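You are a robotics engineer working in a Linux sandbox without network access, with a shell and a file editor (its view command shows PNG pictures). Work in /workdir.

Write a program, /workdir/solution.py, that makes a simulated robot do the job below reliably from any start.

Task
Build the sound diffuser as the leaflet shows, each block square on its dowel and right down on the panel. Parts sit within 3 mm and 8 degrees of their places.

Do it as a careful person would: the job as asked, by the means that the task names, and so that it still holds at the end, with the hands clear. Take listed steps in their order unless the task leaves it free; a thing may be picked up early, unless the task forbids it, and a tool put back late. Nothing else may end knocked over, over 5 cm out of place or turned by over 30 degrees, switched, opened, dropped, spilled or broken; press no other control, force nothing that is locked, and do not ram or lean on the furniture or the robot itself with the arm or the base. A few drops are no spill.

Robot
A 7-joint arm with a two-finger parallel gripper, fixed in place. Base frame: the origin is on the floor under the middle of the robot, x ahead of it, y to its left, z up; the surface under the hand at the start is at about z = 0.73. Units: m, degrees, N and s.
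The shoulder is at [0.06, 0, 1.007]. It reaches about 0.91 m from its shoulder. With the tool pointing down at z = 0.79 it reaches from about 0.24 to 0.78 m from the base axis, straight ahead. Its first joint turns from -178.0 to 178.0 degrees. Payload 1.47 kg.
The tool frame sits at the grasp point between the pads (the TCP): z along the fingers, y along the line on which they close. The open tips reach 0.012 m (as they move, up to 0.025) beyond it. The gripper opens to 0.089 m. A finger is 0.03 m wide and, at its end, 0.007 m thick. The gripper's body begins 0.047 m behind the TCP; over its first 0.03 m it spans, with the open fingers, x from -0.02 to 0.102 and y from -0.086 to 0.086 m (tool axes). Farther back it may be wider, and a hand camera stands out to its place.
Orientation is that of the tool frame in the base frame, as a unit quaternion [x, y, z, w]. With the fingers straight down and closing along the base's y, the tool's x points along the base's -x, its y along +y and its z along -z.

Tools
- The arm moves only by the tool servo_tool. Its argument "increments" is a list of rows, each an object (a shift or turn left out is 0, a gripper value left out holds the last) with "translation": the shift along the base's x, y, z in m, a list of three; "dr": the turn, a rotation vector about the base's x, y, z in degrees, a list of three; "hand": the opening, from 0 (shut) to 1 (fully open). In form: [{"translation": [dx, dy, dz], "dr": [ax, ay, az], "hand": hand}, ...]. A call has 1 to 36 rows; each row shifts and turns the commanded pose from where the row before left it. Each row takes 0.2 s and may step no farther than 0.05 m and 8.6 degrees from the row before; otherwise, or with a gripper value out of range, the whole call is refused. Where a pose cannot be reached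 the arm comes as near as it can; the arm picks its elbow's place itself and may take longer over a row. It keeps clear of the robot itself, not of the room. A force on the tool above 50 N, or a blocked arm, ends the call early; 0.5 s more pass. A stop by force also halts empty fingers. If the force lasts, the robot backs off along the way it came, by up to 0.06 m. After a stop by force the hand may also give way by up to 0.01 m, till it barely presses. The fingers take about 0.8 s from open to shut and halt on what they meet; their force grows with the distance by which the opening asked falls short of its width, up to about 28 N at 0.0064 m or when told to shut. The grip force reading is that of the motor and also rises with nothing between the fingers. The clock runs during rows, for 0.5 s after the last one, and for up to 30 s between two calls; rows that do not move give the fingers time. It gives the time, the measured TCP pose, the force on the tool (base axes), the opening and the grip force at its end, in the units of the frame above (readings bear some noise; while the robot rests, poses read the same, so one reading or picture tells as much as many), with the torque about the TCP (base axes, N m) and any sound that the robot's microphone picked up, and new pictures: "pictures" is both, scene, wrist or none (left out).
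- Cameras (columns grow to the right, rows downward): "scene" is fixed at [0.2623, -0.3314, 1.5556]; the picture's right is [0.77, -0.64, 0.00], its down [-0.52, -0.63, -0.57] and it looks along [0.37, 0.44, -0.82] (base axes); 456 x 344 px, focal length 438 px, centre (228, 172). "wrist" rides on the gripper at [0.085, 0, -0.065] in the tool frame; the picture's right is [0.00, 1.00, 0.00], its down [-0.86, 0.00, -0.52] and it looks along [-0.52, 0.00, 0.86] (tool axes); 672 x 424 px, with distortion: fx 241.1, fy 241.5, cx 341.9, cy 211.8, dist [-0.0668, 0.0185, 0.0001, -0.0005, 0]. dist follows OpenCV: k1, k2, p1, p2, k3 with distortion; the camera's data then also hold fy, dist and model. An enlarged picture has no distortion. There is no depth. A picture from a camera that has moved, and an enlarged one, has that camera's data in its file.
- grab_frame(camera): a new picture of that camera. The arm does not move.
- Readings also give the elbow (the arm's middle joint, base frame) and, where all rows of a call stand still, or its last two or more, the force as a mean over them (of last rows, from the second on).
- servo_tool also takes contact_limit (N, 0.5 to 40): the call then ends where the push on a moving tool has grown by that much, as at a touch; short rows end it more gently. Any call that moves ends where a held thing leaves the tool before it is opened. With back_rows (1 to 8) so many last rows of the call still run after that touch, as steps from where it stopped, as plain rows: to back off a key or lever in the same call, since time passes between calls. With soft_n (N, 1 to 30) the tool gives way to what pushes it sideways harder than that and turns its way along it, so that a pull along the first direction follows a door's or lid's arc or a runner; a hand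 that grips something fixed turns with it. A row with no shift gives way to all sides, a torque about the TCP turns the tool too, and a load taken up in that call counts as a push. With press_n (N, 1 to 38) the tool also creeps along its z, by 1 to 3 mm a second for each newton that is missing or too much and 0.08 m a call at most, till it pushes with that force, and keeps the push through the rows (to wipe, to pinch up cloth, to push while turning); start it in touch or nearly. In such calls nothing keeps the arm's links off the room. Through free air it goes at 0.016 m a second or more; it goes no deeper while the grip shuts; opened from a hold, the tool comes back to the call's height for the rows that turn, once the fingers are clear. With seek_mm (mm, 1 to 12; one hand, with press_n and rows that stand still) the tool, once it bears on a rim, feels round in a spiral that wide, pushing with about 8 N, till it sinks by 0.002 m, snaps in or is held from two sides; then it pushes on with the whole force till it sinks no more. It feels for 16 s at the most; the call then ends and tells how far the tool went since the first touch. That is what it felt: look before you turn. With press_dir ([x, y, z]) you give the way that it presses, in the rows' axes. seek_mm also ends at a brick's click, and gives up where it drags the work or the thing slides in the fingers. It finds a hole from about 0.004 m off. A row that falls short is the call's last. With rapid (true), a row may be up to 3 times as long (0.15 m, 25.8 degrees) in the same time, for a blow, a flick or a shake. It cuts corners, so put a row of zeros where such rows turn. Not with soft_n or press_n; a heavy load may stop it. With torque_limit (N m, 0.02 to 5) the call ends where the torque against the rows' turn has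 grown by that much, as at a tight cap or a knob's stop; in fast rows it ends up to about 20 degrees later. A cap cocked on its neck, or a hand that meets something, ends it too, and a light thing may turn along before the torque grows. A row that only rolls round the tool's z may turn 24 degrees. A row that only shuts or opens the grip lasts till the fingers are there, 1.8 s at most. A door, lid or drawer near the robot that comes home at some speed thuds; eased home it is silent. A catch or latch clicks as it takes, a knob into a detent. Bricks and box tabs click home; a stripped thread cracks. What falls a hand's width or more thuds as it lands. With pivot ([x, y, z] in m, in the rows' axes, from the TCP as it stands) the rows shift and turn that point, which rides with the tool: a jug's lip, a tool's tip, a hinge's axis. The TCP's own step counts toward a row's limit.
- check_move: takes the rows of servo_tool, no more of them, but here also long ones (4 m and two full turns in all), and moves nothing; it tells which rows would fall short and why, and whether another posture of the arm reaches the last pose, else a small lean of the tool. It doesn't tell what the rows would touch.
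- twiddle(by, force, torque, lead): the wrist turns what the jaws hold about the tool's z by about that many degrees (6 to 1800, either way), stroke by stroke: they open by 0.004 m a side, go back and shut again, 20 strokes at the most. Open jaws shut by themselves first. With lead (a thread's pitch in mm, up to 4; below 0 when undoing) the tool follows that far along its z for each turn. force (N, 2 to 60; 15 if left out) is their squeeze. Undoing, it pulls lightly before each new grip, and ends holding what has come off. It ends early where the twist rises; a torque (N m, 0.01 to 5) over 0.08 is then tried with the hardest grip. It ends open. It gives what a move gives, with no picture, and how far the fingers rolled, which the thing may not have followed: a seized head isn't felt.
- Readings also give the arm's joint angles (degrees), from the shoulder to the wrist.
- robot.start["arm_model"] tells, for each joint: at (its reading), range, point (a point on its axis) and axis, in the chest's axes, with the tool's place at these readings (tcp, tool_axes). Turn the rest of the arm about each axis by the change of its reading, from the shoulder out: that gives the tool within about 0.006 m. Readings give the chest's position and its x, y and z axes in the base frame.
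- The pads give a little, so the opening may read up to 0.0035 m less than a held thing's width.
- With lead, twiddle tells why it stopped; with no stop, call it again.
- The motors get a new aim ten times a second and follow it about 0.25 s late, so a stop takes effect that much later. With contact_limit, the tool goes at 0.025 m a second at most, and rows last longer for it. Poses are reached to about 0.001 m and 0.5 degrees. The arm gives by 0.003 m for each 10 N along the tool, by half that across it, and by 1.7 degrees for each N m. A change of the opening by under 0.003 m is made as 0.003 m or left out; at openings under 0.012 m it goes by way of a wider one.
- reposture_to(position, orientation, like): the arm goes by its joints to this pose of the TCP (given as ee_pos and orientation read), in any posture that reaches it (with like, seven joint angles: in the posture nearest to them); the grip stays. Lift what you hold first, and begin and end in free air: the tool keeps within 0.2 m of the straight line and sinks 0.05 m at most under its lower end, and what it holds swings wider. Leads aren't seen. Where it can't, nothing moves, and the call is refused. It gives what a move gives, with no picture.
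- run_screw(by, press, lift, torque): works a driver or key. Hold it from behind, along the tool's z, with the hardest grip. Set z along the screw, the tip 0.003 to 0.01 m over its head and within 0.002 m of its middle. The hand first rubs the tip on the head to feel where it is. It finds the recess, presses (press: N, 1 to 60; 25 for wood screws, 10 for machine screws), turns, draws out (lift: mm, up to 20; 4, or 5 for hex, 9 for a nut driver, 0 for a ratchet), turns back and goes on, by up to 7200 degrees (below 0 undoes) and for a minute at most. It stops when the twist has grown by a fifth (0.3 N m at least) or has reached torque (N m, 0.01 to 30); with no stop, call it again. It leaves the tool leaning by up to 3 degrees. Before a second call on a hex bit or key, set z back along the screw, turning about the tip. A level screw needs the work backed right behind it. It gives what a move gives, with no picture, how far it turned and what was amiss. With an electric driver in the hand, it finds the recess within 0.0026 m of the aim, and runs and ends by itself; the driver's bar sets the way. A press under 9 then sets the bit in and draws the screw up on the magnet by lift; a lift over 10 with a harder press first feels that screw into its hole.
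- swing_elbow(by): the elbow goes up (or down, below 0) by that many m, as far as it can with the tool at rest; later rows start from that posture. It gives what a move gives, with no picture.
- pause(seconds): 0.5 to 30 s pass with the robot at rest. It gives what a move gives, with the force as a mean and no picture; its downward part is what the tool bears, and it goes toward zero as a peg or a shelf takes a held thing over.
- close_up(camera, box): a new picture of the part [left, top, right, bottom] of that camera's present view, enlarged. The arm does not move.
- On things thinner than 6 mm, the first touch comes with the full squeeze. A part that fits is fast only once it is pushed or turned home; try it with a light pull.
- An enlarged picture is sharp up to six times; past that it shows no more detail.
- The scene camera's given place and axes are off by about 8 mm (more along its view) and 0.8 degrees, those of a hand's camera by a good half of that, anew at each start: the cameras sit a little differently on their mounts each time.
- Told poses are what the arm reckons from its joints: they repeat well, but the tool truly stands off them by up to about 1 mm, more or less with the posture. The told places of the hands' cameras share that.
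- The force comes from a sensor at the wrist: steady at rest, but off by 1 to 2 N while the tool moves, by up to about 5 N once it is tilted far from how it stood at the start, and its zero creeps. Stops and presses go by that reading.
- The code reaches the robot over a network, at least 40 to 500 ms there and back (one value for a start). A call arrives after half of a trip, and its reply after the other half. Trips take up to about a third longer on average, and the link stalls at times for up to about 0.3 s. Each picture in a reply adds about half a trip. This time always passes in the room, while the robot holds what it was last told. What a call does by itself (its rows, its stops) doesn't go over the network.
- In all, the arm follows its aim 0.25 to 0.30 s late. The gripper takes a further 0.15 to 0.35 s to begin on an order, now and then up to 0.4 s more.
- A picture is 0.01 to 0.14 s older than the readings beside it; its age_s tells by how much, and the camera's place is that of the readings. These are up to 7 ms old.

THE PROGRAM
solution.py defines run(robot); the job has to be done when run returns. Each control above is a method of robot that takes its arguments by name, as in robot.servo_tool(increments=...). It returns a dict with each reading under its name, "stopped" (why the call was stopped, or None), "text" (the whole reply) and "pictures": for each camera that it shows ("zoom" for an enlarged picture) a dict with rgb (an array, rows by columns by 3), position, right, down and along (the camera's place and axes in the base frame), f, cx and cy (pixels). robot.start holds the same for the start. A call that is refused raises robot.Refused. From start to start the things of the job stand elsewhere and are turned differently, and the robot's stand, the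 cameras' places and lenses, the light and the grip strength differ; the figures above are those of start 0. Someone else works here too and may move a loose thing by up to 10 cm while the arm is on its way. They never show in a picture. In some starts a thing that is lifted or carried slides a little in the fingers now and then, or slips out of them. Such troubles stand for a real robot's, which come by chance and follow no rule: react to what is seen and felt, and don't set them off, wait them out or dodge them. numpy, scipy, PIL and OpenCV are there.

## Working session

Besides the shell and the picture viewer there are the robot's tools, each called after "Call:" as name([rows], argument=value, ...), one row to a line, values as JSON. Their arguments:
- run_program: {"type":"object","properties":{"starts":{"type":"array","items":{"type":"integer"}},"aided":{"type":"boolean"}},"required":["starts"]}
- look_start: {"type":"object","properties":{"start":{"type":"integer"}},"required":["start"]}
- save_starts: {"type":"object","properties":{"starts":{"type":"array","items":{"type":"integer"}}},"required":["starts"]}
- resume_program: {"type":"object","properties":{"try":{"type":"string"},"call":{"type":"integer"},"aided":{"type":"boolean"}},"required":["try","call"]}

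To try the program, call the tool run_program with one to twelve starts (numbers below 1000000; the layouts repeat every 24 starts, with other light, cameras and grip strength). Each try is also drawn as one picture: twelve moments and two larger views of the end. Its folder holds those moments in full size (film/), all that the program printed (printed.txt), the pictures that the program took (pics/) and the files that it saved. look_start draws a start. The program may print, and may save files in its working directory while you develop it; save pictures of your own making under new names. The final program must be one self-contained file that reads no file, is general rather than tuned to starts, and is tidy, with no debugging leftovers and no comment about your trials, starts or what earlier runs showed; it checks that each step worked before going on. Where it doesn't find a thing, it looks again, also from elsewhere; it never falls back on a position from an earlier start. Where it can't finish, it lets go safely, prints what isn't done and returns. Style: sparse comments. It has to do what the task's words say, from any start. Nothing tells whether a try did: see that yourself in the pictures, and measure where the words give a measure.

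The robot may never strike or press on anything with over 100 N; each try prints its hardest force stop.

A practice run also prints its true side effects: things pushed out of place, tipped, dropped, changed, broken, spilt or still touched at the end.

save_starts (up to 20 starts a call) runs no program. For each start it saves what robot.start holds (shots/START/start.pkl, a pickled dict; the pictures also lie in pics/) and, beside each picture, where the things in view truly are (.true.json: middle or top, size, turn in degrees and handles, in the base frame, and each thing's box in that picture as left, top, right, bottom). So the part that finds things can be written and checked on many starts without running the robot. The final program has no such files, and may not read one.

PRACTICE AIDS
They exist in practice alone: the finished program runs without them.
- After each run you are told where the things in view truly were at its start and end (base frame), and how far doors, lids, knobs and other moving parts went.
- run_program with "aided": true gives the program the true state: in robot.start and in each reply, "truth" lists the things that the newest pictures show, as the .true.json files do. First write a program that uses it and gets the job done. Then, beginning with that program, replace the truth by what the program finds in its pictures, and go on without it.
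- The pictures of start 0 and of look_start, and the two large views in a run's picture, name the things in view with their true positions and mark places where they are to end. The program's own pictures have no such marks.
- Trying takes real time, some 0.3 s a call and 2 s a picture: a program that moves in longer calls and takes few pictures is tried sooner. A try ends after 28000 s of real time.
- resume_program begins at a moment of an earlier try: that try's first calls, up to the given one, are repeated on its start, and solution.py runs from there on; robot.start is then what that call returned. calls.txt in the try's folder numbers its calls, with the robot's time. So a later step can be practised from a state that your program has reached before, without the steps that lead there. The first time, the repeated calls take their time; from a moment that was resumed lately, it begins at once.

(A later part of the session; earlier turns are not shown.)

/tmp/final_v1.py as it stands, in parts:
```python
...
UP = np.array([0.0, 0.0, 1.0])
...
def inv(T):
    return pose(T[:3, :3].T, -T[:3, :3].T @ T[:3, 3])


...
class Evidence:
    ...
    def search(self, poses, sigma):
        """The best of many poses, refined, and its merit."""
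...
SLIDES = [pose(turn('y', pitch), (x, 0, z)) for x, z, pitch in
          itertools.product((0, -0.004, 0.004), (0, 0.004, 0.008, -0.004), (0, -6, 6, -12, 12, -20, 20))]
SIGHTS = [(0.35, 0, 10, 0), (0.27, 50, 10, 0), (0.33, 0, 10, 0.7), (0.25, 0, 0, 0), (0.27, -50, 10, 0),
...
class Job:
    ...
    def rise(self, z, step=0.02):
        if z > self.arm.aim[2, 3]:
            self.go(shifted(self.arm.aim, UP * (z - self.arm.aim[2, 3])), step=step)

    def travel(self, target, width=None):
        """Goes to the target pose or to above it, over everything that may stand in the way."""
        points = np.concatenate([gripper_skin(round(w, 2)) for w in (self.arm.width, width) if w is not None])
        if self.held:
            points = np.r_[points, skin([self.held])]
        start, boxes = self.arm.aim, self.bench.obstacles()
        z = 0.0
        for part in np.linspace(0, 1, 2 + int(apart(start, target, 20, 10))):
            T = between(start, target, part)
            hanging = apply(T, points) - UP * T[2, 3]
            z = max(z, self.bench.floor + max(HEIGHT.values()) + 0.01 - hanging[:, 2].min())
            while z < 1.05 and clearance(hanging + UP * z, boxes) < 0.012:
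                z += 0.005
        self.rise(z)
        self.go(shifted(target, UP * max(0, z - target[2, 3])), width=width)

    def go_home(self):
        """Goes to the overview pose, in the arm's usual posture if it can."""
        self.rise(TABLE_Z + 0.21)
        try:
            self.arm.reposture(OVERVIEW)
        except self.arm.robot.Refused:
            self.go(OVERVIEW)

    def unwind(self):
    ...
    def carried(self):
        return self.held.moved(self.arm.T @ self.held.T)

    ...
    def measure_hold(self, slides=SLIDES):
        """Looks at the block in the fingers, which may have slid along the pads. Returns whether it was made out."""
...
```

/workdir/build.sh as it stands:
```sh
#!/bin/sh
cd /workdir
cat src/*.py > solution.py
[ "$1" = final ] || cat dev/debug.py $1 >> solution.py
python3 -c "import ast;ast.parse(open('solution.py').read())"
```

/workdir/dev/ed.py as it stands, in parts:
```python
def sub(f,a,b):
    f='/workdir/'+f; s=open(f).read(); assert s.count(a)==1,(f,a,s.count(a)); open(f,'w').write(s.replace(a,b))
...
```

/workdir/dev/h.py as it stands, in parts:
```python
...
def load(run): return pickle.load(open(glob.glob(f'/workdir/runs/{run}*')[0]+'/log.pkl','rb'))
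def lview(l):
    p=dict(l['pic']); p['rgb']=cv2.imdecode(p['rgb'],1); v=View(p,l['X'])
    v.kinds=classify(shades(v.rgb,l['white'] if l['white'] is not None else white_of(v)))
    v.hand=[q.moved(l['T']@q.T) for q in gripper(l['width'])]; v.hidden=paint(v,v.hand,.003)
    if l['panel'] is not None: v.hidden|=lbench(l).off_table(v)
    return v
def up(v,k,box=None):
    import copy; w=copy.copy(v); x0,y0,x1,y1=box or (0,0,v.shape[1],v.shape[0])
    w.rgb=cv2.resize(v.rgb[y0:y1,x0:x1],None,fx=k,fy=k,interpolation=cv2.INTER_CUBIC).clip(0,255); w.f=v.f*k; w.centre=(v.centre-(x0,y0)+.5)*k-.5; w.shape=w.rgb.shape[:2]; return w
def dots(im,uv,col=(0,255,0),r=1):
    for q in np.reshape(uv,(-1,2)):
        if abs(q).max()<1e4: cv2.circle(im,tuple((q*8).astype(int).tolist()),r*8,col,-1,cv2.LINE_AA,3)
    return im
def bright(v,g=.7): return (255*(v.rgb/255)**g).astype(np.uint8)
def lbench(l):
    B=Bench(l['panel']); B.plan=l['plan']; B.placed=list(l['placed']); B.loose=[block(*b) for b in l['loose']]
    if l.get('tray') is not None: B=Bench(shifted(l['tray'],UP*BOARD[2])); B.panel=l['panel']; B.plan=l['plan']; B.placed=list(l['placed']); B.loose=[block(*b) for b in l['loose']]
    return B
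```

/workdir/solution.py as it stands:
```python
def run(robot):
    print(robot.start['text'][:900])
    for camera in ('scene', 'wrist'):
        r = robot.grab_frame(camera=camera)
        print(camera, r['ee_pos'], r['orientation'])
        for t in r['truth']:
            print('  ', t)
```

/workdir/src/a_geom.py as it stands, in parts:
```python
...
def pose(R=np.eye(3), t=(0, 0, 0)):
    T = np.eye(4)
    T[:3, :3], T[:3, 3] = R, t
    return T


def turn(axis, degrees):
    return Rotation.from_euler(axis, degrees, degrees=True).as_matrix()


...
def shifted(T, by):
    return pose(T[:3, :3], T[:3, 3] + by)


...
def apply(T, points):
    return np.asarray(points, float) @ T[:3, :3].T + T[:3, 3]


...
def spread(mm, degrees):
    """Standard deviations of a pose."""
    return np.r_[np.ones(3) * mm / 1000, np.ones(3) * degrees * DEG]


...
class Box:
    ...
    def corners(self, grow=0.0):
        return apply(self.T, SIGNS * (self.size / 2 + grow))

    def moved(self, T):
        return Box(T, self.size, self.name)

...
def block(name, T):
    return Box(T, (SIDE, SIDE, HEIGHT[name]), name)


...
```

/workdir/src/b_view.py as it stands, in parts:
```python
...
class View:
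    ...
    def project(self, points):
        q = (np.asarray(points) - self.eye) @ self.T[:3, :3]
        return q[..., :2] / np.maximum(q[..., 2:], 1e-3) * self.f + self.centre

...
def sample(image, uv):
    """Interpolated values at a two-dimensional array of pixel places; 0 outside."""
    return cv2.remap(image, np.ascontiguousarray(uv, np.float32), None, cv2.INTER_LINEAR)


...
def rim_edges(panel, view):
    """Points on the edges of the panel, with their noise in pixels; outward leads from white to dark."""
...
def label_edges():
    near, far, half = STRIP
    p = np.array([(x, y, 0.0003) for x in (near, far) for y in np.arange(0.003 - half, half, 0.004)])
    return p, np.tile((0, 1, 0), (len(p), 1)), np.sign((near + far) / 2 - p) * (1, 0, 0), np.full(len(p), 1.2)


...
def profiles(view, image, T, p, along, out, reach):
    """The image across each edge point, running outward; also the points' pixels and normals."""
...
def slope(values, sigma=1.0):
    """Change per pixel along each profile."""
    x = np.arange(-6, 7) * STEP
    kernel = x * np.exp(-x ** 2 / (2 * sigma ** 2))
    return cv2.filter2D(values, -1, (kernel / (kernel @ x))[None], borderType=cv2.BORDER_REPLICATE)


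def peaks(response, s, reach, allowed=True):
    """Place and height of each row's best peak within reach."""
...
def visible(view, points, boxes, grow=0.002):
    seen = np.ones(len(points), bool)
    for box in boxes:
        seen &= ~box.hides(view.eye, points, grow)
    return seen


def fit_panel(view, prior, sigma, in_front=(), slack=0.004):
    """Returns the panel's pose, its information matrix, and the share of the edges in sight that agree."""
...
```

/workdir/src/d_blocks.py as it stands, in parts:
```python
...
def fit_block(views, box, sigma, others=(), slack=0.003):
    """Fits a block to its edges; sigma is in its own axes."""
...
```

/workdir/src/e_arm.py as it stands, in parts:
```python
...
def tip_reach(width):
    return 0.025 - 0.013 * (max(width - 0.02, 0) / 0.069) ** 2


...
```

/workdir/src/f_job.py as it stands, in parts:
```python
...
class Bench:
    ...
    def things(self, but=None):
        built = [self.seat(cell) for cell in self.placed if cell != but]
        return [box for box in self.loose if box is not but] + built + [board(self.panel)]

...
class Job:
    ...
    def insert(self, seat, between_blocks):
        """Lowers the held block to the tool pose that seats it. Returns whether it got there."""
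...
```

```bash
cd /workdir; ./build.sh final; md5sum solution.py; ls src dev; cat dev/debug.py
```

```text
330160e11e06e5d5db4c631def403b46  solution.py
dev:
ba.py
base.py
c1.py
c2.py
col.pkl
d1.py
debug.py
drop.py
drop2.py
dw.py
dw2.py
dw3.py
e9.py
ed.py
f1.py
f2.py
g1.py
h.py
m1.py
mont.py
o1.py
o2.py
o3.py
o4.py
p1.py
pal.py
pal_016_start0.npy
pal_016_start25.npy
pal_016_start3.npy
pal_016_start7.npy
s1.py
s2.py
s3.py
s4.py
s5.py
t1.py
t2.py
t3.py
t4.py
t5.py
tb.py
v.sh
v1.py
w.sh
x_chk.py
x_force.py
x_tol.py

src:
a_geom.py
b_view.py
c_colour.py
d_blocks.py
e_arm.py
f_job.py


# ---- dev-only logging
import sys as _sys, pickle as _pickle, time as _time, traceback as _tb
np.set_printoptions(suppress=True, linewidth=220, precision=2)
_LOG = []
_J = [None]
def _mm(x): return np.r_[x[:3] * 1e3, x[3:] / DEG]
def _wrap(cls, name, after=None, before=None):
    f = getattr(cls, name) if cls else globals()[name]
    def g(*a, **k):
        b = before(*a, **k) if before else None
        r = f(*a, **k)
        if after: after(r, b, *a, **k)
        return r
    g.__dict__ = f.__dict__
    if cls: setattr(cls, name, g)
    else: globals()[name] = g
class _Robot:
    def __init__(s, r): s.r = r; s.start = r.start; s.Refused = r.Refused; s.n = 0; s.truth = r.start.get('truth'); s.start = s.start if 'wrist' in (s.start.get('pictures') or {}) else dict(s.start, pictures=r.grab_frame(camera='wrist')['pictures'])
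    def __getattr__(s, name):
        def f(**k):
            s.n += 1
            r = getattr(s.r, name)(**k)
            if name == 'close_up': s.truth = r.get('truth')
            return r
        return f
def _amove(r, b, s, *t, **k):
    e = _mm(np.r_[s.T[:3, 3] - t[-1][:3, 3], Rotation.from_matrix(s.T[:3, :3] @ t[-1][:3, :3].T).as_rotvec()])
    j = s.reply
    print(f'  [{s.robot.n}] t{j["time"]} move', (t[-1][:3, 3] * 1e3).round(1), 'err', e, 'J', [round(x) for x in j['joint angles']], 'F', j['force'], 'w', j['width'], r or '', 'CL' if 'contact_limit' in k else '')
_wrap(Arm, 'move', _amove)
_wrap(Arm, 'press', lambda r, b, s: print(f'  [{s.robot.n}] press', _mm(untwist(s.T @ inv(b)))[3:], (s.T - b)[:3, 3] * 1e3, s.reply['force'], r or ''), lambda s: s.T)
_wrap(Job, 'insert', lambda r, b, s, seat, *a: print('    INSERT', r, (s.arm.T - seat)[:3, 3] * 1e3))
_wrap(Arm, 'jaws', lambda r, b, s, w: print(f'  [{s.robot.n}] jaws', w, s.width, s.reply['gripper_force'], s.reply['force']))
def _apic(r, b, s, *a):
    j = _J[0]; fr = _sys._getframe(2); tag = []; B = j.bench
    while fr and len(tag) < 2:
        if fr.f_code.co_name not in ('g', 'look', 'look_at'): tag.append(fr.f_code.co_name)
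        fr = fr.f_back
    p = dict(r); p.pop('truth', None); p['rgb'] = cv2.imencode('.png', r['rgb'], [cv2.IMWRITE_PNG_COMPRESSION, 1])[1]
    bx = lambda b: (b.name, b.T.copy())
    _LOG.append(dict(n=s.robot.n, tag=tag[0], up=tag[1], pic=p, T=s.T, width=s.width, X=j.correction, white=j.white, panel=B and B.panel, tray=B and B.tray, truth=s.robot.truth, mount=s.mount,
                     loose=B and [bx(b) for b in B.loose], placed=B and list(B.placed), plan=B and B.plan, held=j.held and bx(j.held), subject=_SUB[0] and bx(_SUB[0])))
    print(f'  [{s.robot.n}] picture #{len(_LOG) - 1}', tag[0])
_SUB = [None]
_wrap(Arm, 'picture', _apic)
_wrap(Arm, 'reposture', lambda r, b, s, T: print(f'  [{s.robot.n}] reposture', s.reply['joint angles']))
def _bs(b): return f'{b.name} {(b.at * 1e3).round(1)} axis {b.T[:3, 2].round(2)} yaw {wrap(yaw_of(b.T), 90):.1f}'
def _true(b):
    t = [t for t in _J[0].arm.robot.truth or [] if t['name'].startswith(b.name)]
    if not t: return ''
    t = min(t, key=lambda t: np.linalg.norm(b.at - t['centre']))
    return f"| true off {((b.at - t['centre']) * 1e3).round(1)} tilt {t.get('tilt')} yaw {wrap(t['yaw'], 90)}"
_FITS = []
_wrap(None, 'fit_block', lambda r, b, *a, **k: _FITS.append(r))
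def _ahold(r, b, s, *a, **k):
    if s.held: print('    hold change', _mm(untwist(inv(b) @ s.held.T)), 'ok', r, 'share', round(_FITS[0][1], 2), round(max(f[1] for f in _FITS), 2), len(_FITS))
_wrap(Job, 'measure_hold', _ahold, lambda s, *a, **k: _FITS.clear() or s.held.T)
_wrap(None, 'fit_panel', lambda r, b, v, prior, *a, **k: print('    panel change', _mm(untwist(inv(prior) @ r[0])), 'share', round(r[2], 2)))
_wrap(Job, 'calibrate', lambda r, b, s: print('CAL', _mm(untwist(s.correction)), _mm(untwist(r))))
def _agrip(g, b, s, box, cell):
    print('    grip', _bs(box), 'for', cell, 'cost', round(g.cost, 2), 'cpu', round(_time.process_time() - b, 1), *(() if g.T is None else ('yaw', round(wrap(yaw_of(g.T @ pose(turn('z', 90))) + 90)), 'lean', round(np.arctan2(g.T[2, 0], -g.T[2, 2]) / DEG), 'roll', round(np.arcsin(g.T[2, 1]) / DEG), 'w', round(g.width, 3))))
_wrap(Job, 'choose_grip', _agrip, lambda *a: _time.process_time())
_wrap(Job, 'survey', lambda r, b, s: print('SURVEYED loose', len(s.bench.loose), 'placed', len(s.bench.placed), 'missing', s.bench.missing(), 'spots', len(s.bench.spots)), lambda s: print('SURVEY'))
_wrap(Bench, 'find', lambda r, b, s, v, name, *a: (not r or s.placed) and print('    find', name, r and _bs(r), r and _true(r)))
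_wrap(Bench, 'is_gone', lambda r, b, s, v, box: r and print('    gone', _bs(box), _true(box)))
_wrap(Bench, 'remeasure', lambda r, b, s, v, box: (not r or len(v) == 1 or np.linalg.norm(box.at - b[:3, 3]) > .003) and print('    remeasure', _bs(box), _mm(untwist(inv(b) @ box.T)), round(_FITS[-1][1], 2), _true(box)), lambda s, v, box: box.T)
_wrap(Bench, 'sits', lambda r, b, s, v, c: (not r or _J[0].held is None and _LOG[-1]['tag'] == 'place') and print('    sits', c, r, _mm(untwist(inv(s.seat(c).T) @ _FITS[-1][0].T)), round(_FITS[-1][1], 2), np.round(support(v, s.seat(c), s.things(but=c), ALIKE[s.plan[c]] + ['brown']), 2), _true(s.seat(c))))
_wrap(None, 'fit_freely', lambda r, b, v, box, o: print('    freely', _bs(r[0]), 'share', round(r[1], 2), np.round(support(v, r[0], o, ALIKE[box.name]), 2)))
_wrap(None, 'hole_contrast', lambda r, b, v, box, o: print('    hole', -box.T[:3, 2].round(2), r))
_wrap(Job, 'inspect', lambda r, b, s, box: print('INSPECTED', r, _bs(box), _true(box)), lambda s, box: _SUB.__setitem__(0, box))
_wrap(Job, 'pick', None, lambda s, box, *a: _SUB.__setitem__(0, box))
_wrap(Job, 'set_aside', None, lambda s: print('ASIDE', s.held.name))
_wrap(Job, 'place', lambda r, b, s, c: print('PLACED', c, s.bench.plan[c], 'cpu', round(_time.process_time(), 1)), lambda s, c: print('PLACE', c))
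_wrap(Job, '__init__', lambda r, b, s, robot: _J.__setitem__(0, s))
_si = Setback.__init__
def _sinit(s, *a): print('SETBACK', *a); _si(s, *a)
Setback.__init__ = _sinit
_run = run
def run(robot):
    _sys.stdout = open('out.txt', 'w')
    try:
        _run(_Robot(robot))
    except Exception:
        _tb.print_exc(file=_sys.stdout); print('Not: crash')
    finally:
        _pickle.dump(_LOG, open('log.pkl', 'wb')); _sys.stdout.close(); _sys.stdout = _sys.__stdout__
        print(*[f'{n}x {l}' for l, n in collections.Counter(l for l in open('out.txt') if l.startswith(('SETBACK', 'Not', 'Done', 'INSPECTED F', '    INSERT F'))).items()][:9], sep='')
_wrap(Job, 'touch', lambda r, b, s, p: print('TOUCH', r * 1e3, 'vision', p[2, 3] * 1e3))
```

```bash
cd /workdir; ls runs | sed 's/_start.*//' | uniq -c | tail -16; head -60 runs/$(ls runs | grep '^028' | head -1)/printed.txt
```

```text
      1 015
      4 016
      1 017
      1 018
      1 019
      1 020
      4 021
      3 022
      6 023
      5 024
      1 025
      1 026
      1 027
      3 028
     12 029
      1 030
5x SETBACK dropped on purpose
1x     INSERT False [ 0.21 -0.07 44.1 ]
1x SETBACK the arm was stopped on its way
1x INSPECTED False brown [256.8  68.7 773.1] axis [0. 0. 1.] yaw -2.0 | true off [-8.2 -0.3  1.1] tilt 0 yaw 0.0
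2x INSPECTED False brown [259.7  70.2 773.1] axis [0. 0. 1.] yaw -10.6 | true off [-5.3  1.2  1.1] tilt 0 yaw 0.0
2x INSPECTED False brown [257.1  69.3 773.1] axis [0. 0. 1.] yaw -1.4 | true off [-7.9  0.3  1.1] tilt 0 yaw 0.0
1x Done: all blocks sit on their dowels.
```

```bash
cd /workdir; cp solution.py dev/final_v1.py; grep -h "hold change" runs/02[1-8]*/out.txt | python3 -c "
import sys,re,numpy as np
rows=[]
for l in sys.stdin:
    v=np.array(re.search(r'\[(.*?)\]',l).group(1).split(),float); rest=l.split(']')[1].split()
    rows.append((v,rest))
print(len(rows))
for v,rest in rows:
    if np.linalg.norm(v[:3])>2.5 or abs(v[3:]).max()>4 or rest[1]!='True': print(v,*rest)
"; cat dev/h.py; cat dev/drop.py; cat dev/ed.py
```

```text
1232
[0. 0. 0. 0. 0. 0.] ok False share 0.44 0.44 2
[0. 0. 0. 0. 0. 0.] ok False share 0.47 0.47 2
[-5.62 -0.63 -3.31  0.08  6.77 -0.1 ] ok True share 0.5 0.98 85
[ 5.19 -0.26  2.6   0.32 -6.87  0.06] ok True share 0.81 0.86 85
[-0.18 -0.44 -3.64  0.03  1.32  0.02] ok True share 0.9 0.9 1
[ 0.39  0.4  -2.59  0.08  0.53  0.06] ok True share 0.98 0.98 1
[16.03 -1.82 -0.48 -0.23 -0.4  -2.22] ok True share 0.5 0.95 85
[ 3.   -0.   -3.81  0.11  4.97  0.01] ok True share 0.76 0.97 85
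[-1.6   0.27 -8.51 -0.07  0.63 -0.03] ok True share 0.87 0.89 85
[ 2.7   0.39 -1.79  0.05  0.31 -0.09] ok True share 0.95 0.95 1
[ 0.17  0.05 -1.29  0.11 -4.07 -0.02] ok True share 0.69 0.84 85
[0. 0. 0. 0. 0. 0.] ok False share 0.0 0.0 2
[-4.49 -0.46  0.95  0.02  0.68  0.23] ok True share 0.94 0.94 1
[ 0.07  0.82 -5.26  0.05 -1.36  0.04] ok True share 0.86 0.89 85
[-0.14 -0.4  -3.22  0.14 -0.13  0.01] ok True share 0.96 0.96 1
[-0.08 -2.06 -4.   -2.42  0.02 -0.06] ok True share 1.0 1.0 1
[-0.02 -0.48 -3.26 -0.07 -0.95 -0.09] ok True share 0.98 0.98 1
[ 0.27  0.09 -2.63 -0.03 -0.74 -0.04] ok True share 0.98 0.98 1
[-0.17  0.29 -5.28 -0.01  0.39 -0.  ] ok True share 0.99 0.99 1
[-0.21  0.88 -2.7  -0.1  -0.83 -0.06] ok True share 1.0 1.0 1
[ 0.3  -0.06 -5.8  -0.16 -1.24 -0.12] ok True share 0.99 0.99 1
[-0.52 -0.13 -3.37 -0.86  0.    0.03] ok True share 0.99 0.99 1
[0. 0. 0. 0. 0. 0.] ok False share 0.0 0.0 2
[-3.12 -1.4   0.37 -0.02 -2.07  0.08] ok True share 0.86 0.87 85
[0. 0. 0. 0. 0. 0.] ok False share 0.0 0.0 2
[ 2.96 -0.12 -2.12 -0.   -3.11 -0.03] ok True share 0.7 0.84 85
[-0.02 -1.56  1.18  5.11  0.02 -0.01] ok True share 0.69 0.81 85
[-0.62  3.14 -3.35 -9.08 -0.15  0.03] ok True share 0.85 0.88 85
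[ 0.63 -2.83  2.2   5.31  0.06 -0.05] ok True share 0.69 0.85 85
[ 0.86  0.06 -4.24 -0.05 -0.75 -0.05] ok True share 0.87 0.89 85
[0. 0. 0. 0. 0. 0.] ok False share 0.53 0.53 2
[-0.3  -0.19 -3.13  0.02 -0.57  0.05] ok True share 0.96 0.96 1
[-0.15 -0.11 -5.36  0.39  0.07  0.12] ok True share 0.72 1.0 2
[0. 0. 0. 0. 0. 0.] ok False share 0.33 0.39 85
[ 0.14  0.61 -3.17 -1.46  0.03  0.01] ok True share 0.95 0.95 1
import sys, glob, pickle, time
sys.path.insert(0,'/workdir/dev'); from mont import mont
for f in sorted(glob.glob('/workdir/src/*.py')): exec(compile(open(f).read(),f,'exec'))
np.set_printoptions(suppress=True, linewidth=200, precision=2)
def mmdeg(x): return np.r_[x[:3]*1e3, x[3:]/DEG]
def tpanel(truth):
    P=[t for t in truth if 'panel' in t['name']][0]
    return level(*P['centre'][:2],0.7605,P['yaw']+90)
def tblocks(truth):
    return [block(t['name'].split()[0],level(*t['centre'][:2],0.7385+t['size'][2]/2,t['yaw']+90)) for t in truth if 'block' in t['name']]
def draw(v,boxes,im=None,col=(0,255,0)):
    im=v.rgb.astype(np.uint8).copy() if im is None else im
    for b in boxes:
        uv=v.project(b.corners())
        for a,c in EDGES: cv2.line(im,tuple((uv[a]*8).astype(int).tolist()),tuple((uv[c]*8).astype(int).tolist()),col,1,cv2.LINE_AA,3)
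    return im
COL=np.uint8([(255,230,150),(255,130,0),(0,200,200),(130,60,30),(60,60,120),(0,120,0),(255,255,255),(255,0,0),(0,0,0)])
def load(run): return pickle.load(open(glob.glob(f'/workdir/runs/{run}*')[0]+'/log.pkl','rb'))
def lview(l):
    p=dict(l['pic']); p['rgb']=cv2.imdecode(p['rgb'],1); v=View(p,l['X'])
    v.kinds=classify(shades(v.rgb,l['white'] if l['white'] is not None else white_of(v)))
    v.hand=[q.moved(l['T']@q.T) for q in gripper(l['width'])]; v.hidden=paint(v,v.hand,.003)
    if l['panel'] is not None: v.hidden|=lbench(l).off_table(v)
    return v
def up(v,k,box=None):
    import copy; w=copy.copy(v); x0,y0,x1,y1=box or (0,0,v.shape[1],v.shape[0])
    w.rgb=cv2.resize(v.rgb[y0:y1,x0:x1],None,fx=k,fy=k,interpolation=cv2.INTER_CUBIC).clip(0,255); w.f=v.f*k; w.centre=(v.centre-(x0,y0)+.5)*k-.5; w.shape=w.rgb.shape[:2]; return w
def dots(im,uv,col=(0,255,0),r=1):
    for q in np.reshape(uv,(-1,2)):
        if abs(q).max()<1e4: cv2.circle(im,tuple((q*8).astype(int).tolist()),r*8,col,-1,cv2.LINE_AA,3)
    return im
def bright(v,g=.7): return (255*(v.rgb/255)**g).astype(np.uint8)
def lbench(l):
    B=Bench(l['panel']); B.plan=l['plan']; B.placed=list(l['placed']); B.loose=[block(*b) for b in l['loose']]
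    if l.get('tray') is not None: B=Bench(shifted(l['tray'],UP*BOARD[2])); B.panel=l['panel']; B.plan=l['plan']; B.placed=list(l['placed']); B.loose=[block(*b) for b in l['loose']]
    return B

# ---- dev-only: drop blocks on purpose while carrying
_RND = np.random.default_rng(); _DROPPED = collections.Counter(); _CHANCE = 0.3
_place = Job.place
def _dplace(s, cell):
    if _DROPPED[cell] == 0 and _RND.random() < _CHANCE:
        _DROPPED[cell] += 1
        around = s.bench.heights_around(cell, 1.5); hover = max(around + [DOWEL]) + 0.008
        target = shifted(s.seat_pose(s.held, cell)[0], UP * (hover + 0.012)); part = _RND.uniform(0.1, 1.15)
        if part > 1:
            s.travel(target); s.go(shifted(target, -UP * 0.012)); s.arm.robot.servo_tool(increments=[{'hand': 0.5}, {}, {}])
        else:
            s.travel(shifted(s.arm.aim, UP * 0.001)); a = s.arm.aim; s.rise(target[2, 3]); a = s.arm.aim
            d = (target - a)[:3, 3] * (1, 1, 0); n = max(1, int(np.ceil(np.linalg.norm(d) / 0.04))); k = max(0, int(part * n) - 2)
            rows = [{'translation': (d / n).tolist()} for _ in range(min(n, k + 3))] + [{}, {}]; rows[k]['hand'] = 0.5
            s.arm.note(s.arm.robot.servo_tool(increments=rows)); s.arm.aim = s.arm.T
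        print('DROPPED', s.held.name, round(part, 2), s.arm.T[:3, 3]); s.held = None
        raise Setback('dropped on purpose')
    _place(s, cell)
Job.place = _dplace
def sub(f,a,b):
    f='/workdir/'+f; s=open(f).read(); assert s.count(a)==1,(f,a,s.count(a)); open(f,'w').write(s.replace(a,b))
def cut(f,a,b,new):
    f='/workdir/'+f; s=open(f).read(); assert s.count(a)==1,(f,a,s.count(a)); i=s.index(a); j=s.index(b,i) if b else len(s); open(f,'w').write(s[:i]+new+s[j:])
J,A,D,C,B,G='src/f_job.py','src/e_arm.py','src/d_blocks.py','src/c_colour.py','src/b_view.py','src/a_geom.py'
```

```bash
cd /workdir; nproc; cat > dev/sl.py <<'EOF'
import sys; sys.path.insert(0,'/workdir/dev')
from h import *
from multiprocessing import Pool
import random
cv2.setNumThreads(1)
def mk(zs): return [pose(turn('y', p), (x, 0, z)) for x, z, p in itertools.product((0, -0.004, 0.004), zs, (0, -6, 6, -12, 12, -20, 20))]
SETS={'old':mk((0,.004,.008,-.004)),'new':mk((0,.004,.008,-.004,.016))}
def search(v,T,held,others,slides):
    guess=held.moved(T@held.T)
    pinched=np.abs(held.T[1,:3])>0.7
    sigma=spread(np.where(pinched,0.7,2),np.where(pinched,2,0.3))
    fit=fit_block([v],guess,sigma,others,slack=0.002)
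    pads=T@pose(t=(0,0,tip_reach(SIDE)-0.008))
    for s in slides if fit.share<0.9 else ():
        o=fit_block([v],guess.moved(pads@s@inv(pads)@guess.T),sigma,others,slack=0.004)
        if o.score>fit.score+6: fit=o
        if fit.share>0.97: break
    return fit
def job(l):
    v=lview(l); B=lbench(l); held=block(*l['held']); T=l['T']
    ref=search(v,T,held,B.things(),[])
    if ref.share<0.85: return None
    out=[]
    for d in (0.012,0.020):
        g=held.moved(inv(T)@shifted(ref.box.T,UP*d))
        for k,s in SETS.items():
            f=search(v,T,g,B.things(),s)
            out.append((f.share,(f.box.corners()[:,2].min()-ref.box.corners()[:,2].min())*1e3))
    return held.name,out
if __name__=='__main__':
    L=[]
    for d in sorted(glob.glob('/workdir/runs/02[34]*')):
        log=pickle.load(open(d+'/log.pkl','rb'))
        L+=[l for l in log if l['tag']=='measure_hold' and l['held'] and l['up']=='aim_at']
    random.seed(0); L=random.sample(L,64)
    with Pool(4) as p: R=[r for r in p.map(job,L) if r]
    for name in HEIGHT:
        A=np.array([o for n,o in R if n==name])
        print(name,len(A))
        for i,lab in enumerate(('12 old','12 new','20 old','20 new')):
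            ok=A[:,i,0]>0.55; good=np.abs(A[:,i,1])<3
            print('  ',lab,'right',(ok&good).sum(),'refused',(~ok).sum(),'wrong',(ok&~good).sum(),A[ok&~good,i].round(2).tolist())
EOF
OMP_NUM_THREADS=1 OPENBLAS_NUM_THREADS=1 timeout 560 python3 dev/sl.py
```

```text
2
cream 21
   12 old right 21 refused 0 wrong 0 []
   12 new right 21 refused 0 wrong 0 []
   20 old right 19 refused 0 wrong 2 [[0.8, -3.53], [0.59, 18.03]]
   20 new right 21 refused 0 wrong 0 []
orange 15
   12 old right 15 refused 0 wrong 0 []
   12 new right 15 refused 0 wrong 0 []
   20 old right 13 refused 2 wrong 0 []
   20 new right 15 refused 0 wrong 0 []
teal 15
   12 old right 15 refused 0 wrong 0 []
   12 new right 15 refused 0 wrong 0 []
   20 old right 15 refused 0 wrong 0 []
   20 new right 15 refused 0 wrong 0 []
brown 9
   12 old right 9 refused 0 wrong 0 []
   12 new right 9 refused 0 wrong 0 []
   20 old right 7 refused 0 wrong 2 [[0.63, 3.94], [0.56, 4.99]]
   20 new right 9 refused 0 wrong 0 []
```

```bash
cd /workdir; cat > /tmp/e.py <<'EOF'
import sys; sys.path.insert(0,'/workdir/dev')
from ed import *
sub(J,"(0, 0.004, 0.008, -0.004), (0, -6","(0, 0.004, 0.008, -0.004, 0.016), (0, -6")
sub(J,'''    def travel(self, target, width=None):
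        """Goes to the target pose or to above it, over everything that may stand in the way."""
''','''    def clear_height(self, target, width):
        """The height at which the hand and what it holds pass over everything on the way to a pose."""
''')
sub(J,'''                z += 0.005
        self.rise(z)
''','''                z += 0.005
        return z

    def travel(self, target, width=None):
        """Goes to the target pose or to above it."""
        z = self.clear_height(target, width)
        if self.held and z > self.arm.aim[2, 3] + 0.02:
            self.rise(z)
            # A block may slide down in the fingers as it is lifted.
            z = self.clear_height(target, width) if self.measure_hold() else z + 0.02
        self.rise(z)
''')
EOF
python3 /tmp/e.py; ./build.sh final; diff dev/final_v1.py solution.py
cat > dev/lie.py <<'EOF'

# ---- dev-only: pretend that the block hangs higher than it does
_pick = Job.pick
def _lpick(s, box, grip):
    _pick(s, box, grip)
    if len(s.bench.placed) % 2 == 0:
        s.held = s.held.moved(inv(s.arm.T) @ shifted(s.carried().T, UP * 0.02)); print('LIED')
Job.pick = _lpick
EOF
./build.sh dev/lie.py
```

```text
960c960
<           itertools.product((0, -0.004, 0.004), (0, 0.004, 0.008, -0.004), (0, -6, 6, -12, 12, -20, 20))]
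---
>           itertools.product((0, -0.004, 0.004), (0, 0.004, 0.008, -0.004, 0.016), (0, -6, 6, -12, 12, -20, 20))]
999,1000c999,1000
<     def travel(self, target, width=None):
<         """Goes to the target pose or to above it, over everything that may stand in the way."""
---
>     def clear_height(self, target, width):
>         """The height at which the hand and what it holds pass over everything on the way to a pose."""
1011a1012,1020
>         return z
> 
>     def travel(self, target, width=None):
>         """Goes to the target pose or to above it."""
>         z = self.clear_height(target, width)
>         if self.held and z > self.arm.aim[2, 3] + 0.02:
>             self.rise(z)
>             # A block may slide down in the fingers as it is lifted.
>             z = self.clear_height(target, width) if self.measure_hold() else z + 0.02
```

Call:
run_program(starts=[4806,4902], aided=true)

```text
start 4806: the program ran to its end; ended at 756 s after 474 calls; force stops 0; side effects: none; picture: runs/031_start4806/film.png
truly, at the start (base frame, m): diffuser back panel middle [0.665, 0.077, 0.757], turned -88.0 degrees; teal wood block middle [0.753, -0.16, 0.771], turned -100.0 degrees; brown wood block middle [0.751, -0.085, 0.781], turned -93.0 degrees; orange wood block middle [0.676, -0.238, 0.761], turned -86.0 degrees; brown wood block middle [0.671, -0.088, 0.781], turned -79.0 degrees; brown wood block middle [0.739, 0.245, 0.781], turned -97.0 degrees; cream wood block middle [0.596, -0.241, 0.751], turned -90.0 degrees; teal wood block middle [0.674, -0.163, 0.771], turned -83.0 degrees; orange wood block middle [0.591, -0.091, 0.761], turned -76.0 degrees; orange wood block middle [0.579, 0.239, 0.761], turned -94.0 degrees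; teal wood block middle [0.736, 0.32, 0.771], turned -87.0 degrees; brown wood block middle [0.659, 0.242, 0.781], turned -80.0 degrees; cream wood block middle [0.594, -0.166, 0.751], turned -98.0 degrees; cream wood block middle [0.654, 0.392, 0.751], turned -91.0 degrees; orange wood block middle [0.576, 0.314, 0.761], turned -84.0 degrees; cream wood block middle [0.574, 0.389, 0.751], turned -77.0 degrees
truly, at the end (base frame, m): diffuser back panel middle [0.665, 0.077, 0.757], turned -88.0 degrees; teal wood block middle [0.734, 0.138, 0.793], turned -88.0 degrees; brown wood block middle [0.739, 0.02, 0.803], turned -88.0 degrees; orange wood block middle [0.737, 0.06, 0.783], turned -88.0 degrees; brown wood block middle [0.658, 0.057, 0.803], turned -88.0 degrees; brown wood block middle [0.736, 0.099, 0.803], turned -88.0 degrees; cream wood block middle [0.615, 0.134, 0.773], turned -88.0 degrees; teal wood block middle [0.657, 0.096, 0.793], turned -88.0 degrees; orange wood block middle [0.617, 0.095, 0.783], turned -88.0 degrees; orange wood block middle [0.655, 0.136, 0.783], turned -88.0 degrees; teal wood block middle [0.62, 0.016, 0.793], turned -88.0 degrees; brown wood block middle [0.695, 0.138, 0.803], turned -88.0 degrees; cream wood block middle [0.618, 0.055, 0.773], turned -88.0 degrees; cream wood block middle [0.696, 0.097, 0.773], turned -88.0 degrees; orange wood block middle [0.699, 0.019, 0.783], turned -88.0 degrees; cream wood block middle [0.659, 0.017, 0.773], turned -87.0 degrees
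1x SETBACK the panel is not where it was
1x Done: all blocks sit on their dowels.

start 4902: the program ran to its end; ended at 851 s after 453 calls; force stops 0; side effects: none; picture: runs/031_start4902/film.png
truly, at the start (base frame, m): diffuser back panel middle [0.665, 0.077, 0.757], turned -88.0 degrees; teal wood block middle [0.753, -0.16, 0.771], turned -100.0 degrees; brown wood block middle [0.751, -0.085, 0.781], turned -93.0 degrees; orange wood block middle [0.676, -0.238, 0.761], turned -86.0 degrees; brown wood block middle [0.671, -0.088, 0.781], turned -79.0 degrees; brown wood block middle [0.739, 0.245, 0.781], turned -97.0 degrees; cream wood block middle [0.596, -0.241, 0.751], turned -90.0 degrees; teal wood block middle [0.674, -0.163, 0.771], turned -83.0 degrees; orange wood block middle [0.591, -0.091, 0.761], turned -76.0 degrees; orange wood block middle [0.579, 0.239, 0.761], turned -94.0 degrees; teal wood block middle [0.736, 0.32, 0.771], turned -87.0 degrees; brown wood block middle [0.659, 0.242, 0.781], turned -80.0 degrees; cream wood block middle [0.594, -0.166, 0.751], turned -98.0 degrees; cream wood block middle [0.654, 0.392, 0.751], turned -91.0 degrees; orange wood block middle [0.576, 0.314, 0.761], turned -84.0 degrees; cream wood block middle [0.574, 0.389, 0.751], turned -77.0 degrees
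truly, at the end (base frame, m): diffuser back panel middle [0.665, 0.077, 0.757], turned -88.0 degrees; teal wood block middle [0.698, 0.059, 0.793], turned -88.0 degrees; brown wood block middle [0.739, 0.02, 0.803], turned -88.0 degrees; orange wood block middle [0.737, 0.06, 0.783], turned -88.0 degrees; brown wood block middle [0.658, 0.057, 0.803], turned -88.0 degrees; brown wood block middle [0.735, 0.099, 0.803], turned -88.0 degrees; cream wood block middle [0.616, 0.134, 0.773], turned -88.0 degrees; teal wood block middle [0.62, 0.016, 0.793], turned -88.0 degrees; orange wood block middle [0.617, 0.095, 0.783], turned -88.0 degrees; orange wood block middle [0.655, 0.136, 0.783], turned -87.0 degrees; teal wood block middle [0.734, 0.138, 0.793], turned -88.0 degrees; brown wood block middle [0.695, 0.138, 0.803], turned -88.0 degrees; cream wood block middle [0.618, 0.056, 0.773], turned -88.0 degrees; cream wood block middle [0.696, 0.098, 0.773], turned -88.0 degrees; orange wood block middle [0.698, 0.019, 0.783], turned -88.0 degrees; cream wood block middle [0.659, 0.018, 0.773], turned -88.0 degrees
1x SETBACK the fingers did not get a good hold of the teal block
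1x Done: all blocks sit on their dowels.
```

```bash
cd /workdir; for r in 031_start4806 031_start4902; do echo == $r; grep -A6 LIED runs/$r/out.txt | grep -E "move|hold change" | cut -c1-95 | head -24; echo; grep -B14 SETBACK runs/$r/out.txt | cut -c1-200; done
```

```text
== 031_start4806
  [41] t71.8 move [652.8 392.5 864.5] err [ 0.71  0.34  0.22 -0.09  0.1  -0.09] J [38, 56, -9, 
    hold change [ -0.1   -0.52 -19.88  -0.04  -0.72  -0.08] ok True share 0.43 0.97 30
  [43] t74.2 move [653.  392.5 876.5] err [ 0.03 -0.24 -0.26 -0.06  0.08 -0.07] J [38, 56, -9, 
  [44] t76.8 move [696.1  97.1 876.5] err [-0.08 -0.27 -0.16  0.06 -0.1  -0.04] J [18, 37, -13,
  [90] t149.1 move [ 595.5 -240.3  859.7] err [-0.43  0.15  0.17 -0.21 -0.24 -0.13] J [-8, 27, 
    hold change [  0.67   0.05 -19.27   0.05  -0.24   0.04] ok True share 0.21 0.97 30
  [92] t151.6 move [ 595.4 -240.3  868.1] err [-0.12 -0.19 -0.21 -0.16 -0.18 -0.1 ] J [-7, 27, 
  [93] t154.6 move [614.7 133.6 868.1] err [-0.93  0.27  0.29  0.2  -0.14  0.1 ] J [25, 22, -12
  [139] t222.6 move [ 675.5 -237.7  864.8] err [-0.16  0.27  0.64  0.08  0.1   0.04] J [-12, 41
    hold change [  0.49   0.36 -20.52  -0.04   0.55  -0.05] ok True share 0.3 0.91 106
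  [141] t228.6 move [ 675.4 -237.6  885.5] err [-0.32  0.5   0.02  0.06  0.08  0.15] J [-13, 40
  [142] t232.2 move [738.7  60.  885.5] err [ 0.67  0.94  0.42  0.15  0.01 -0.15] J [0, 49, 6, 
  [190] t308.6 move [578.8 240.2 859.5] err [-0.31  0.01  0.09 -0.2  -0.01 -0.02] J [33, 24, -9
    hold change [ -0.31  -0.05 -20.14   0.02   0.13  -0.11] ok True share 0.38 0.95 106
  [192] t314.1 move [578.7 240.2 878.5] err [-0.43  0.11  0.38 -0.15 -0.   -0.02] J [33, 22, -9
  [193] t315.9 move [653.8 134.5 878.5] err [-0.01  0.16  0.18  0.06 -0.02 -0.23] J [21, 29, -9
  [240] t383.8 move [733.5 320.1 885.5] err [ 0.35  0.28  0.22 -0.03  0.01 -0.03] J [31, 52, -8
    hold change [ -0.03   0.05 -20.54  -0.12  -0.39  -0.1 ] ok True share 0.29 0.93 106
  [242] t388.0 move [733.6 320.2 906. ] err [ 0.16 -0.59 -0.4  -0.02  0.01 -0.02] J [31, 51, -8
  [243] t390.0 move [730.6 137.9 906. ] err [ 0.08  0.55 -0.6  -0.1   0.09  0.17] J [18, 34, -8
  [281] t446.4 move [ 752.  -159.4  885.2] err [ 0.5   0.27  0.08 -0.27  0.19  0.19] J [-6, 49,
    hold change [ -0.22  -0.02 -20.06   0.02   0.51   0.02] ok True share 0.34 0.97 106
  [283] t450.8 move [ 752.1 -159.3  905.2] err [ 0.18  0.7   0.33 -0.2   0.15  0.14] J [-6, 48,
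  [284] t453.6 move [733.2 137.6 905.2] err [-0.48  0.65 -0.07 -0.03  0.03 -0.03] J [16, 42, -7

  [240] t383.8 move [733.5 320.1 885.5] err [ 0.35  0.28  0.22 -0.03  0.01 -0.03] J [31, 52, -8, 59, -1, 55, 24] F [-0.6, -0.3, -0.3] w 0.038  
  [241] picture #80 measure_hold
    hold change [ -0.03   0.05 -20.54  -0.12  -0.39  -0.1 ] ok True share 0.29 0.93 106
  [242] t388.0 move [733.6 320.2 906. ] err [ 0.16 -0.59 -0.4  -0.02  0.01 -0.02] J [31, 51, -8, 57, -1, 58, 24] F [-0.4, 0.0, -0.2] w 0.038  
  [243] t390.0 move [730.6 137.9 906. ] err [ 0.08  0.55 -0.6  -0.1   0.09  0.17] J [18, 34, -8, 85, 2, 45, 9] F [-0.6, -0.3, 0.0] w 0.038  
  [244] picture #81 measure_hold
    hold change [-0.63  0.07 -0.11  0.02  0.43  0.06] ok True share 0.96 0.96 1
  [245] picture #82 aim_at
    panel change [-0.16 -0.39  0.43 -0.01 -0.01 -0.02] share 0.81
  [246] t393.3 move [731.1 137.3 861.4] err [ 0.07  0.21 -0.04 -0.18  0.14  0.14] J [18, 37, -7, 88, 2, 39, 9] F [0.1, -0.1, 0.1] w 0.038  CL
  [248] picture #83 measure_hold
    hold change [-0.07  0.1  -0.28  0.07 -0.55  0.03] ok True share 0.92 0.92 1
  [249] picture #84 aim_at
    panel change [ 0.18  0.31  0.34 -0.01 -0.01 -0.05] share 0.49
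SETBACK the panel is not where it was
== 031_start4902
  [41] t84.7 move [651.4 393.2 864. ] err [ 0.15 -0.6   0.16 -0.08  0.22 -0.42] J [39, 56, -10,
    hold change [  0.42  -0.04 -19.65  -0.04  -0.44  -0.04] ok True share 0.23 0.95 106
  [43] t88.9 move [651.4 393.  875.3] err [ 0.11 -0.55 -0.32 -0.06  0.16 -0.32] J [39, 55, -10,
  [44] t91.7 move [694.2  98.2 875.3] err [ 0.48  0.37 -0.22 -0.23 -0.02  0.03] J [20, 36, -14,
  [89] t173.0 move [ 595.1 -238.7  859.2] err [ 0.15  0.19  0.69 -0.12 -0.24  0.11] J [-6, 27, 
    hold change [  0.75   0.07 -19.98   0.04  -0.26  -0.01] ok True share 0.27 0.97 30
  [91] t176.3 move [ 595.1 -238.6  867.9] err [-0.09  0.54  0.14 -0.09 -0.18  0.08] J [-6, 27, 
  [92] t179.7 move [613.4 134.9 867.9] err [-0.47 -0.37 -0.16  0.27 -0.11  0.08] J [24, 22, -11
  [137] t260.2 move [ 675.4 -235.9  864. ] err [-0.11 -0.17  0.27 -0.13  0.1  -0.33] J [-10, 41
    hold change [ -0.74   0.17 -20.15  -0.11  -1.79  -0.06] ok True share 0.34 0.91 106
  [139] t265.0 move [ 675.4 -236.   884.1] err [-0.18 -0.13 -0.03 -0.1   0.07 -0.25] J [-10, 40
  [140] t269.0 move [737.5  60.3 884.1] err [ 0.17  0.35  0.17 -0.36 -0.08 -0.06] J [1, 48, 6, 
  [187] t357.8 move [577.3 240.5 859.1] err [ 0.47  0.16  0.04  0.01 -0.01  0.25] J [35, 24, -1
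    hold change [ -0.15  -0.23 -20.36  -0.06   0.6   -0.06] ok True share 0.51 1.0 30
  [189] t360.6 move [577.4 240.6 878.5] err [-0.45 -0.18 -0.34  0.01 -0.01  0.19] J [35, 22, -1
  [190] t362.8 move [653.6 136.4 878.5] err [ 0.13  0.01  0.16  0.33  0.07 -0.33] J [24, 29, -1
  [237] t445.5 move [732.6 321.5 885.3] err [-0.15  0.12  0.09 -0.   -0.21  0.08] J [32, 51, -9
    hold change [  0.45  -0.05 -20.25  -0.04   0.58  -0.06] ok True share 0.35 0.99 30
  [239] t448.6 move [732.6 321.5 905.7] err [-0.01  0.49 -0.43 -0.   -0.16  0.06] J [32, 51, -9
  [240] t450.8 move [731.1 139.3 905.7] err [ 0.21 -0.5  -0.03 -0.03  0.14 -0.06] J [20, 35, -9
  [309] t577.1 move [724.2 290.4 898.6] err [-0.03 -0.31 -0.21 -0.04 -0.   -0.03] J [8, 53, 23,
    hold change [ -0.17   0.16 -19.37  -0.52  -0.18  -0.03] ok True share 0.36 0.99 17
  [311] t579.5 move [724.2 290.3 918.2] err [ 0.08 -0.73 -0.02 -0.03 -0.   -0.03] J [8, 52, 23,
  [312] t583.0 move [650.2  97.9 918.2] err [ 0.04 -0.56 -0.32  0.    0.14  0.16] J [6, 17, 4, 

  [275] jaws 0.046 0.046 0.2 [-0.1, -0.3, 0.3]
  [276] t517.8 move [693.3  59.  881.1] err [-1.5   0.1  -5.   -0.36  0.34  0.09] J [13, 31, -9, 92, 6, 50, 0] F [-0.1, -0.4, 0.3] w 0.046  
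  [277] picture #93 place
    sits (1, 2) True [ 0.46  0.29 -0.   -0.    0.    0.17] 0.99 [0.85 1.  ] | true off [-0.4  1.4  0.6] tilt 0 yaw 2.0
PLACED (1, 2) teal cpu 37.5
    grip teal [655.4 318.8 771.6] axis [ 0. -0.  1.] yaw -4.4 for (2, 1) cost 1.74 cpu 0.1 yaw -4 lean 4 roll 0 w 0.06
  [278] t521.2 move [654.3 318.9 872.7] err [-1.12 -0.35  0.    0.27 -0.26 -0.28] J [33, 43, -6, 72, 3, 62, 32] F [0.1, -0.3, 0.1] w 0.0601  
  [279] picture #94 pick
    remeasure teal [655.8 318.8 771.6] axis [ 0. -0.  1.] yaw -5.3 [ 0.34  0.02  0.    0.    0.   -0.88] 0.98 | true off [-78.2 180.8 -21.4] tilt 0 yaw 2.0
  [280] t523.3 move [654.7 318.9 855.8] err [-0.56 -0.06 -0.78  0.19 -0.03 -0.1 ] J [33, 45, -6, 72, 3, 60, 33] F [0.0, -0.2, 0.4] w 0.0601  
  [281] t525.1 move [654.7 318.9 842.7] err [-0.06  0.14  0.6   0.19 -0.03 -0.1 ] J [33, 45, -6, 72, 3, 59, 33] F [-0.3, -0.2, 0.4] w 0.0601  CL
  [282] t527.6 move [654.7 318.9 812.7] err [-0.36 -0.16  0.2   0.19 -0.03 -0.1 ] J [33, 48, -6, 74, 3, 55, 33] F [0.1, -0.1, 0.4] w 0.0601  CL
  [283] jaws 0 0.0 22.6 [0.1, -0.1, 0.4]
  [284] jaws 0.06 0.0595 0.0 [0.1, -0.1, 0.4]
SETBACK the fingers did not get a good hold of the teal block
```

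```bash
cd /workdir; cat > dev/ps.py <<'EOF'
import sys; sys.path.insert(0,'/workdir/dev')
from h import *
import re
for d in sorted(glob.glob('/workdir/runs/0[23]*/out.txt')):
    cell=None; prev=''
    for l in open(d):
        if l.startswith('PLACE ('): cell=l.strip()
        if 'panel change' in l and 'aim_at' in prev:
            sh=float(l.split()[-1])
            if sh<0.7: print(d.split('/')[-2],cell,prev.split()[2],l.strip())
        prev=l
L=load('031_start4806'); l=L[84]; v=lview(l); B=lbench(l)
held=block(*l['held']); car=held.moved(l['T']@held.T)
front=v.hand+B.things()[:-1]+[car]
T,_,share=fit_panel(v,B.panel,spread((3,3,1),(.1,.1,2)),front); print(share)
image=(v.rgb@np.float32([0,.3,.7])/255)**1.8
p,along,out,noise=(np.concatenate(x) for x in zip(rim_edges(T,v),label_edges()))
values,s,uv,normal,ok=profiles(v,image,T,p,along,out,2.5); ok&=visible(v,apply(T,p),front)
off,h=peaks(-slope(values),s,2.5)
g1=h>0.06*values.max(1); g2=values.max(1)>0.45*np.percentile(values.max(1),80)
w=up(v,4,(200,110,560,390)); im=bright(w); q=w.project(apply(T,p))
m=ok&(noise<1.5); print(m.sum(),(m&g1).sum(),(m&g1&g2).sum(),(m&g1&g2&(abs(off)<.8)).sum(),(m&g1&(abs(off)<.8)).sum())
dots(im,q[m&g1&g2&(abs(off)<.8)],(0,255,0),2); dots(im,q[m&g1&g2&(abs(off)>=.8)],(255,255,0),2); dots(im,q[m&~g1],(255,0,0),2); dots(im,q[m&g1&~g2],(0,128,255),2)
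cv2.imwrite('/workdir/pics/a.png',im[...,::-1])
EOF
python3 dev/ps.py
```

```text
020_start5 PLACE (0, 0) #143 panel change [ 0.21 -0.48 -0.15  0.    0.   -0.06] share 0.55
021_start10 PLACE (0, 0) #73 panel change [-0.21  0.13  0.05  0.    0.    0.02] share 0.65
021_start10 PLACE (0, 0) #75 panel change [-0.71  0.07  0.28 -0.    0.   -0.04] share 0.6
021_start15 PLACE (3, 1) #75 panel change [-0.31 -0.33  0.7  -0.01  0.01  0.04] share 0.63
021_start15 PLACE (0, 0) #84 panel change [ 0.05  0.09  0.57 -0.01 -0.01  0.02] share 0.6
021_start31 PLACE (1, 1) #19 panel change [-0.16  0.3   0.43  0.    0.05  0.  ] share 0.67
022_start27 PLACE (0, 0) #117 panel change [ 0.16 -0.35  0.27  0.02  0.07 -0.04] share 0.66
023_start966 PLACE (0, 0) #75 panel change [ 0.14 -0.04  0.63 -0.01 -0.01  0.04] share 0.57
023_start968 PLACE (0, 0) #108 panel change [-0.04  0.14  0.42 -0.    0.01  0.01] share 0.51
023_start968 PLACE (0, 0) #110 panel change [-0.06 -0.11  0.25 -0.    0.    0.01] share 0.65
023_start969 PLACE (0, 0) #84 panel change [ 0.52 -0.35  0.07  0.03  0.05  0.02] share 0.69
023_start981 PLACE (0, 0) #77 panel change [ 0.13  0.07  0.58 -0.01 -0.01  0.05] share 0.55
023_start983 PLACE (1, 1) #19 panel change [-0.43  0.16  0.56 -0.    0.02 -0.01] share 0.63
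023_start983 PLACE (0, 0) #75 panel change [ 0.16 -0.04  0.55 -0.    0.    0.01] share 0.51
024_start971 PLACE (1, 1) #29 panel change [-0.2   0.27  0.52  0.    0.02 -0.01] share 0.63
024_start971 PLACE (0, 0) #126 panel change [0.47 0.04 0.97 0.02 0.06 0.01] share 0.68
028_start1216 PLACE (0, 0) #73 panel change [-0.3  -0.15  0.17 -0.   -0.01  0.02] share 0.69
031_start4806 PLACE (0, 0) #84 panel change [ 0.18  0.31  0.34 -0.01 -0.01 -0.05] share 0.49
031_start4806 PLACE (0, 0) #101 panel change [-0.06  0.02  0.4   0.01 -0.01 -0.04] share 0.6
0.49382716049382713
81 81 40 40 81
```

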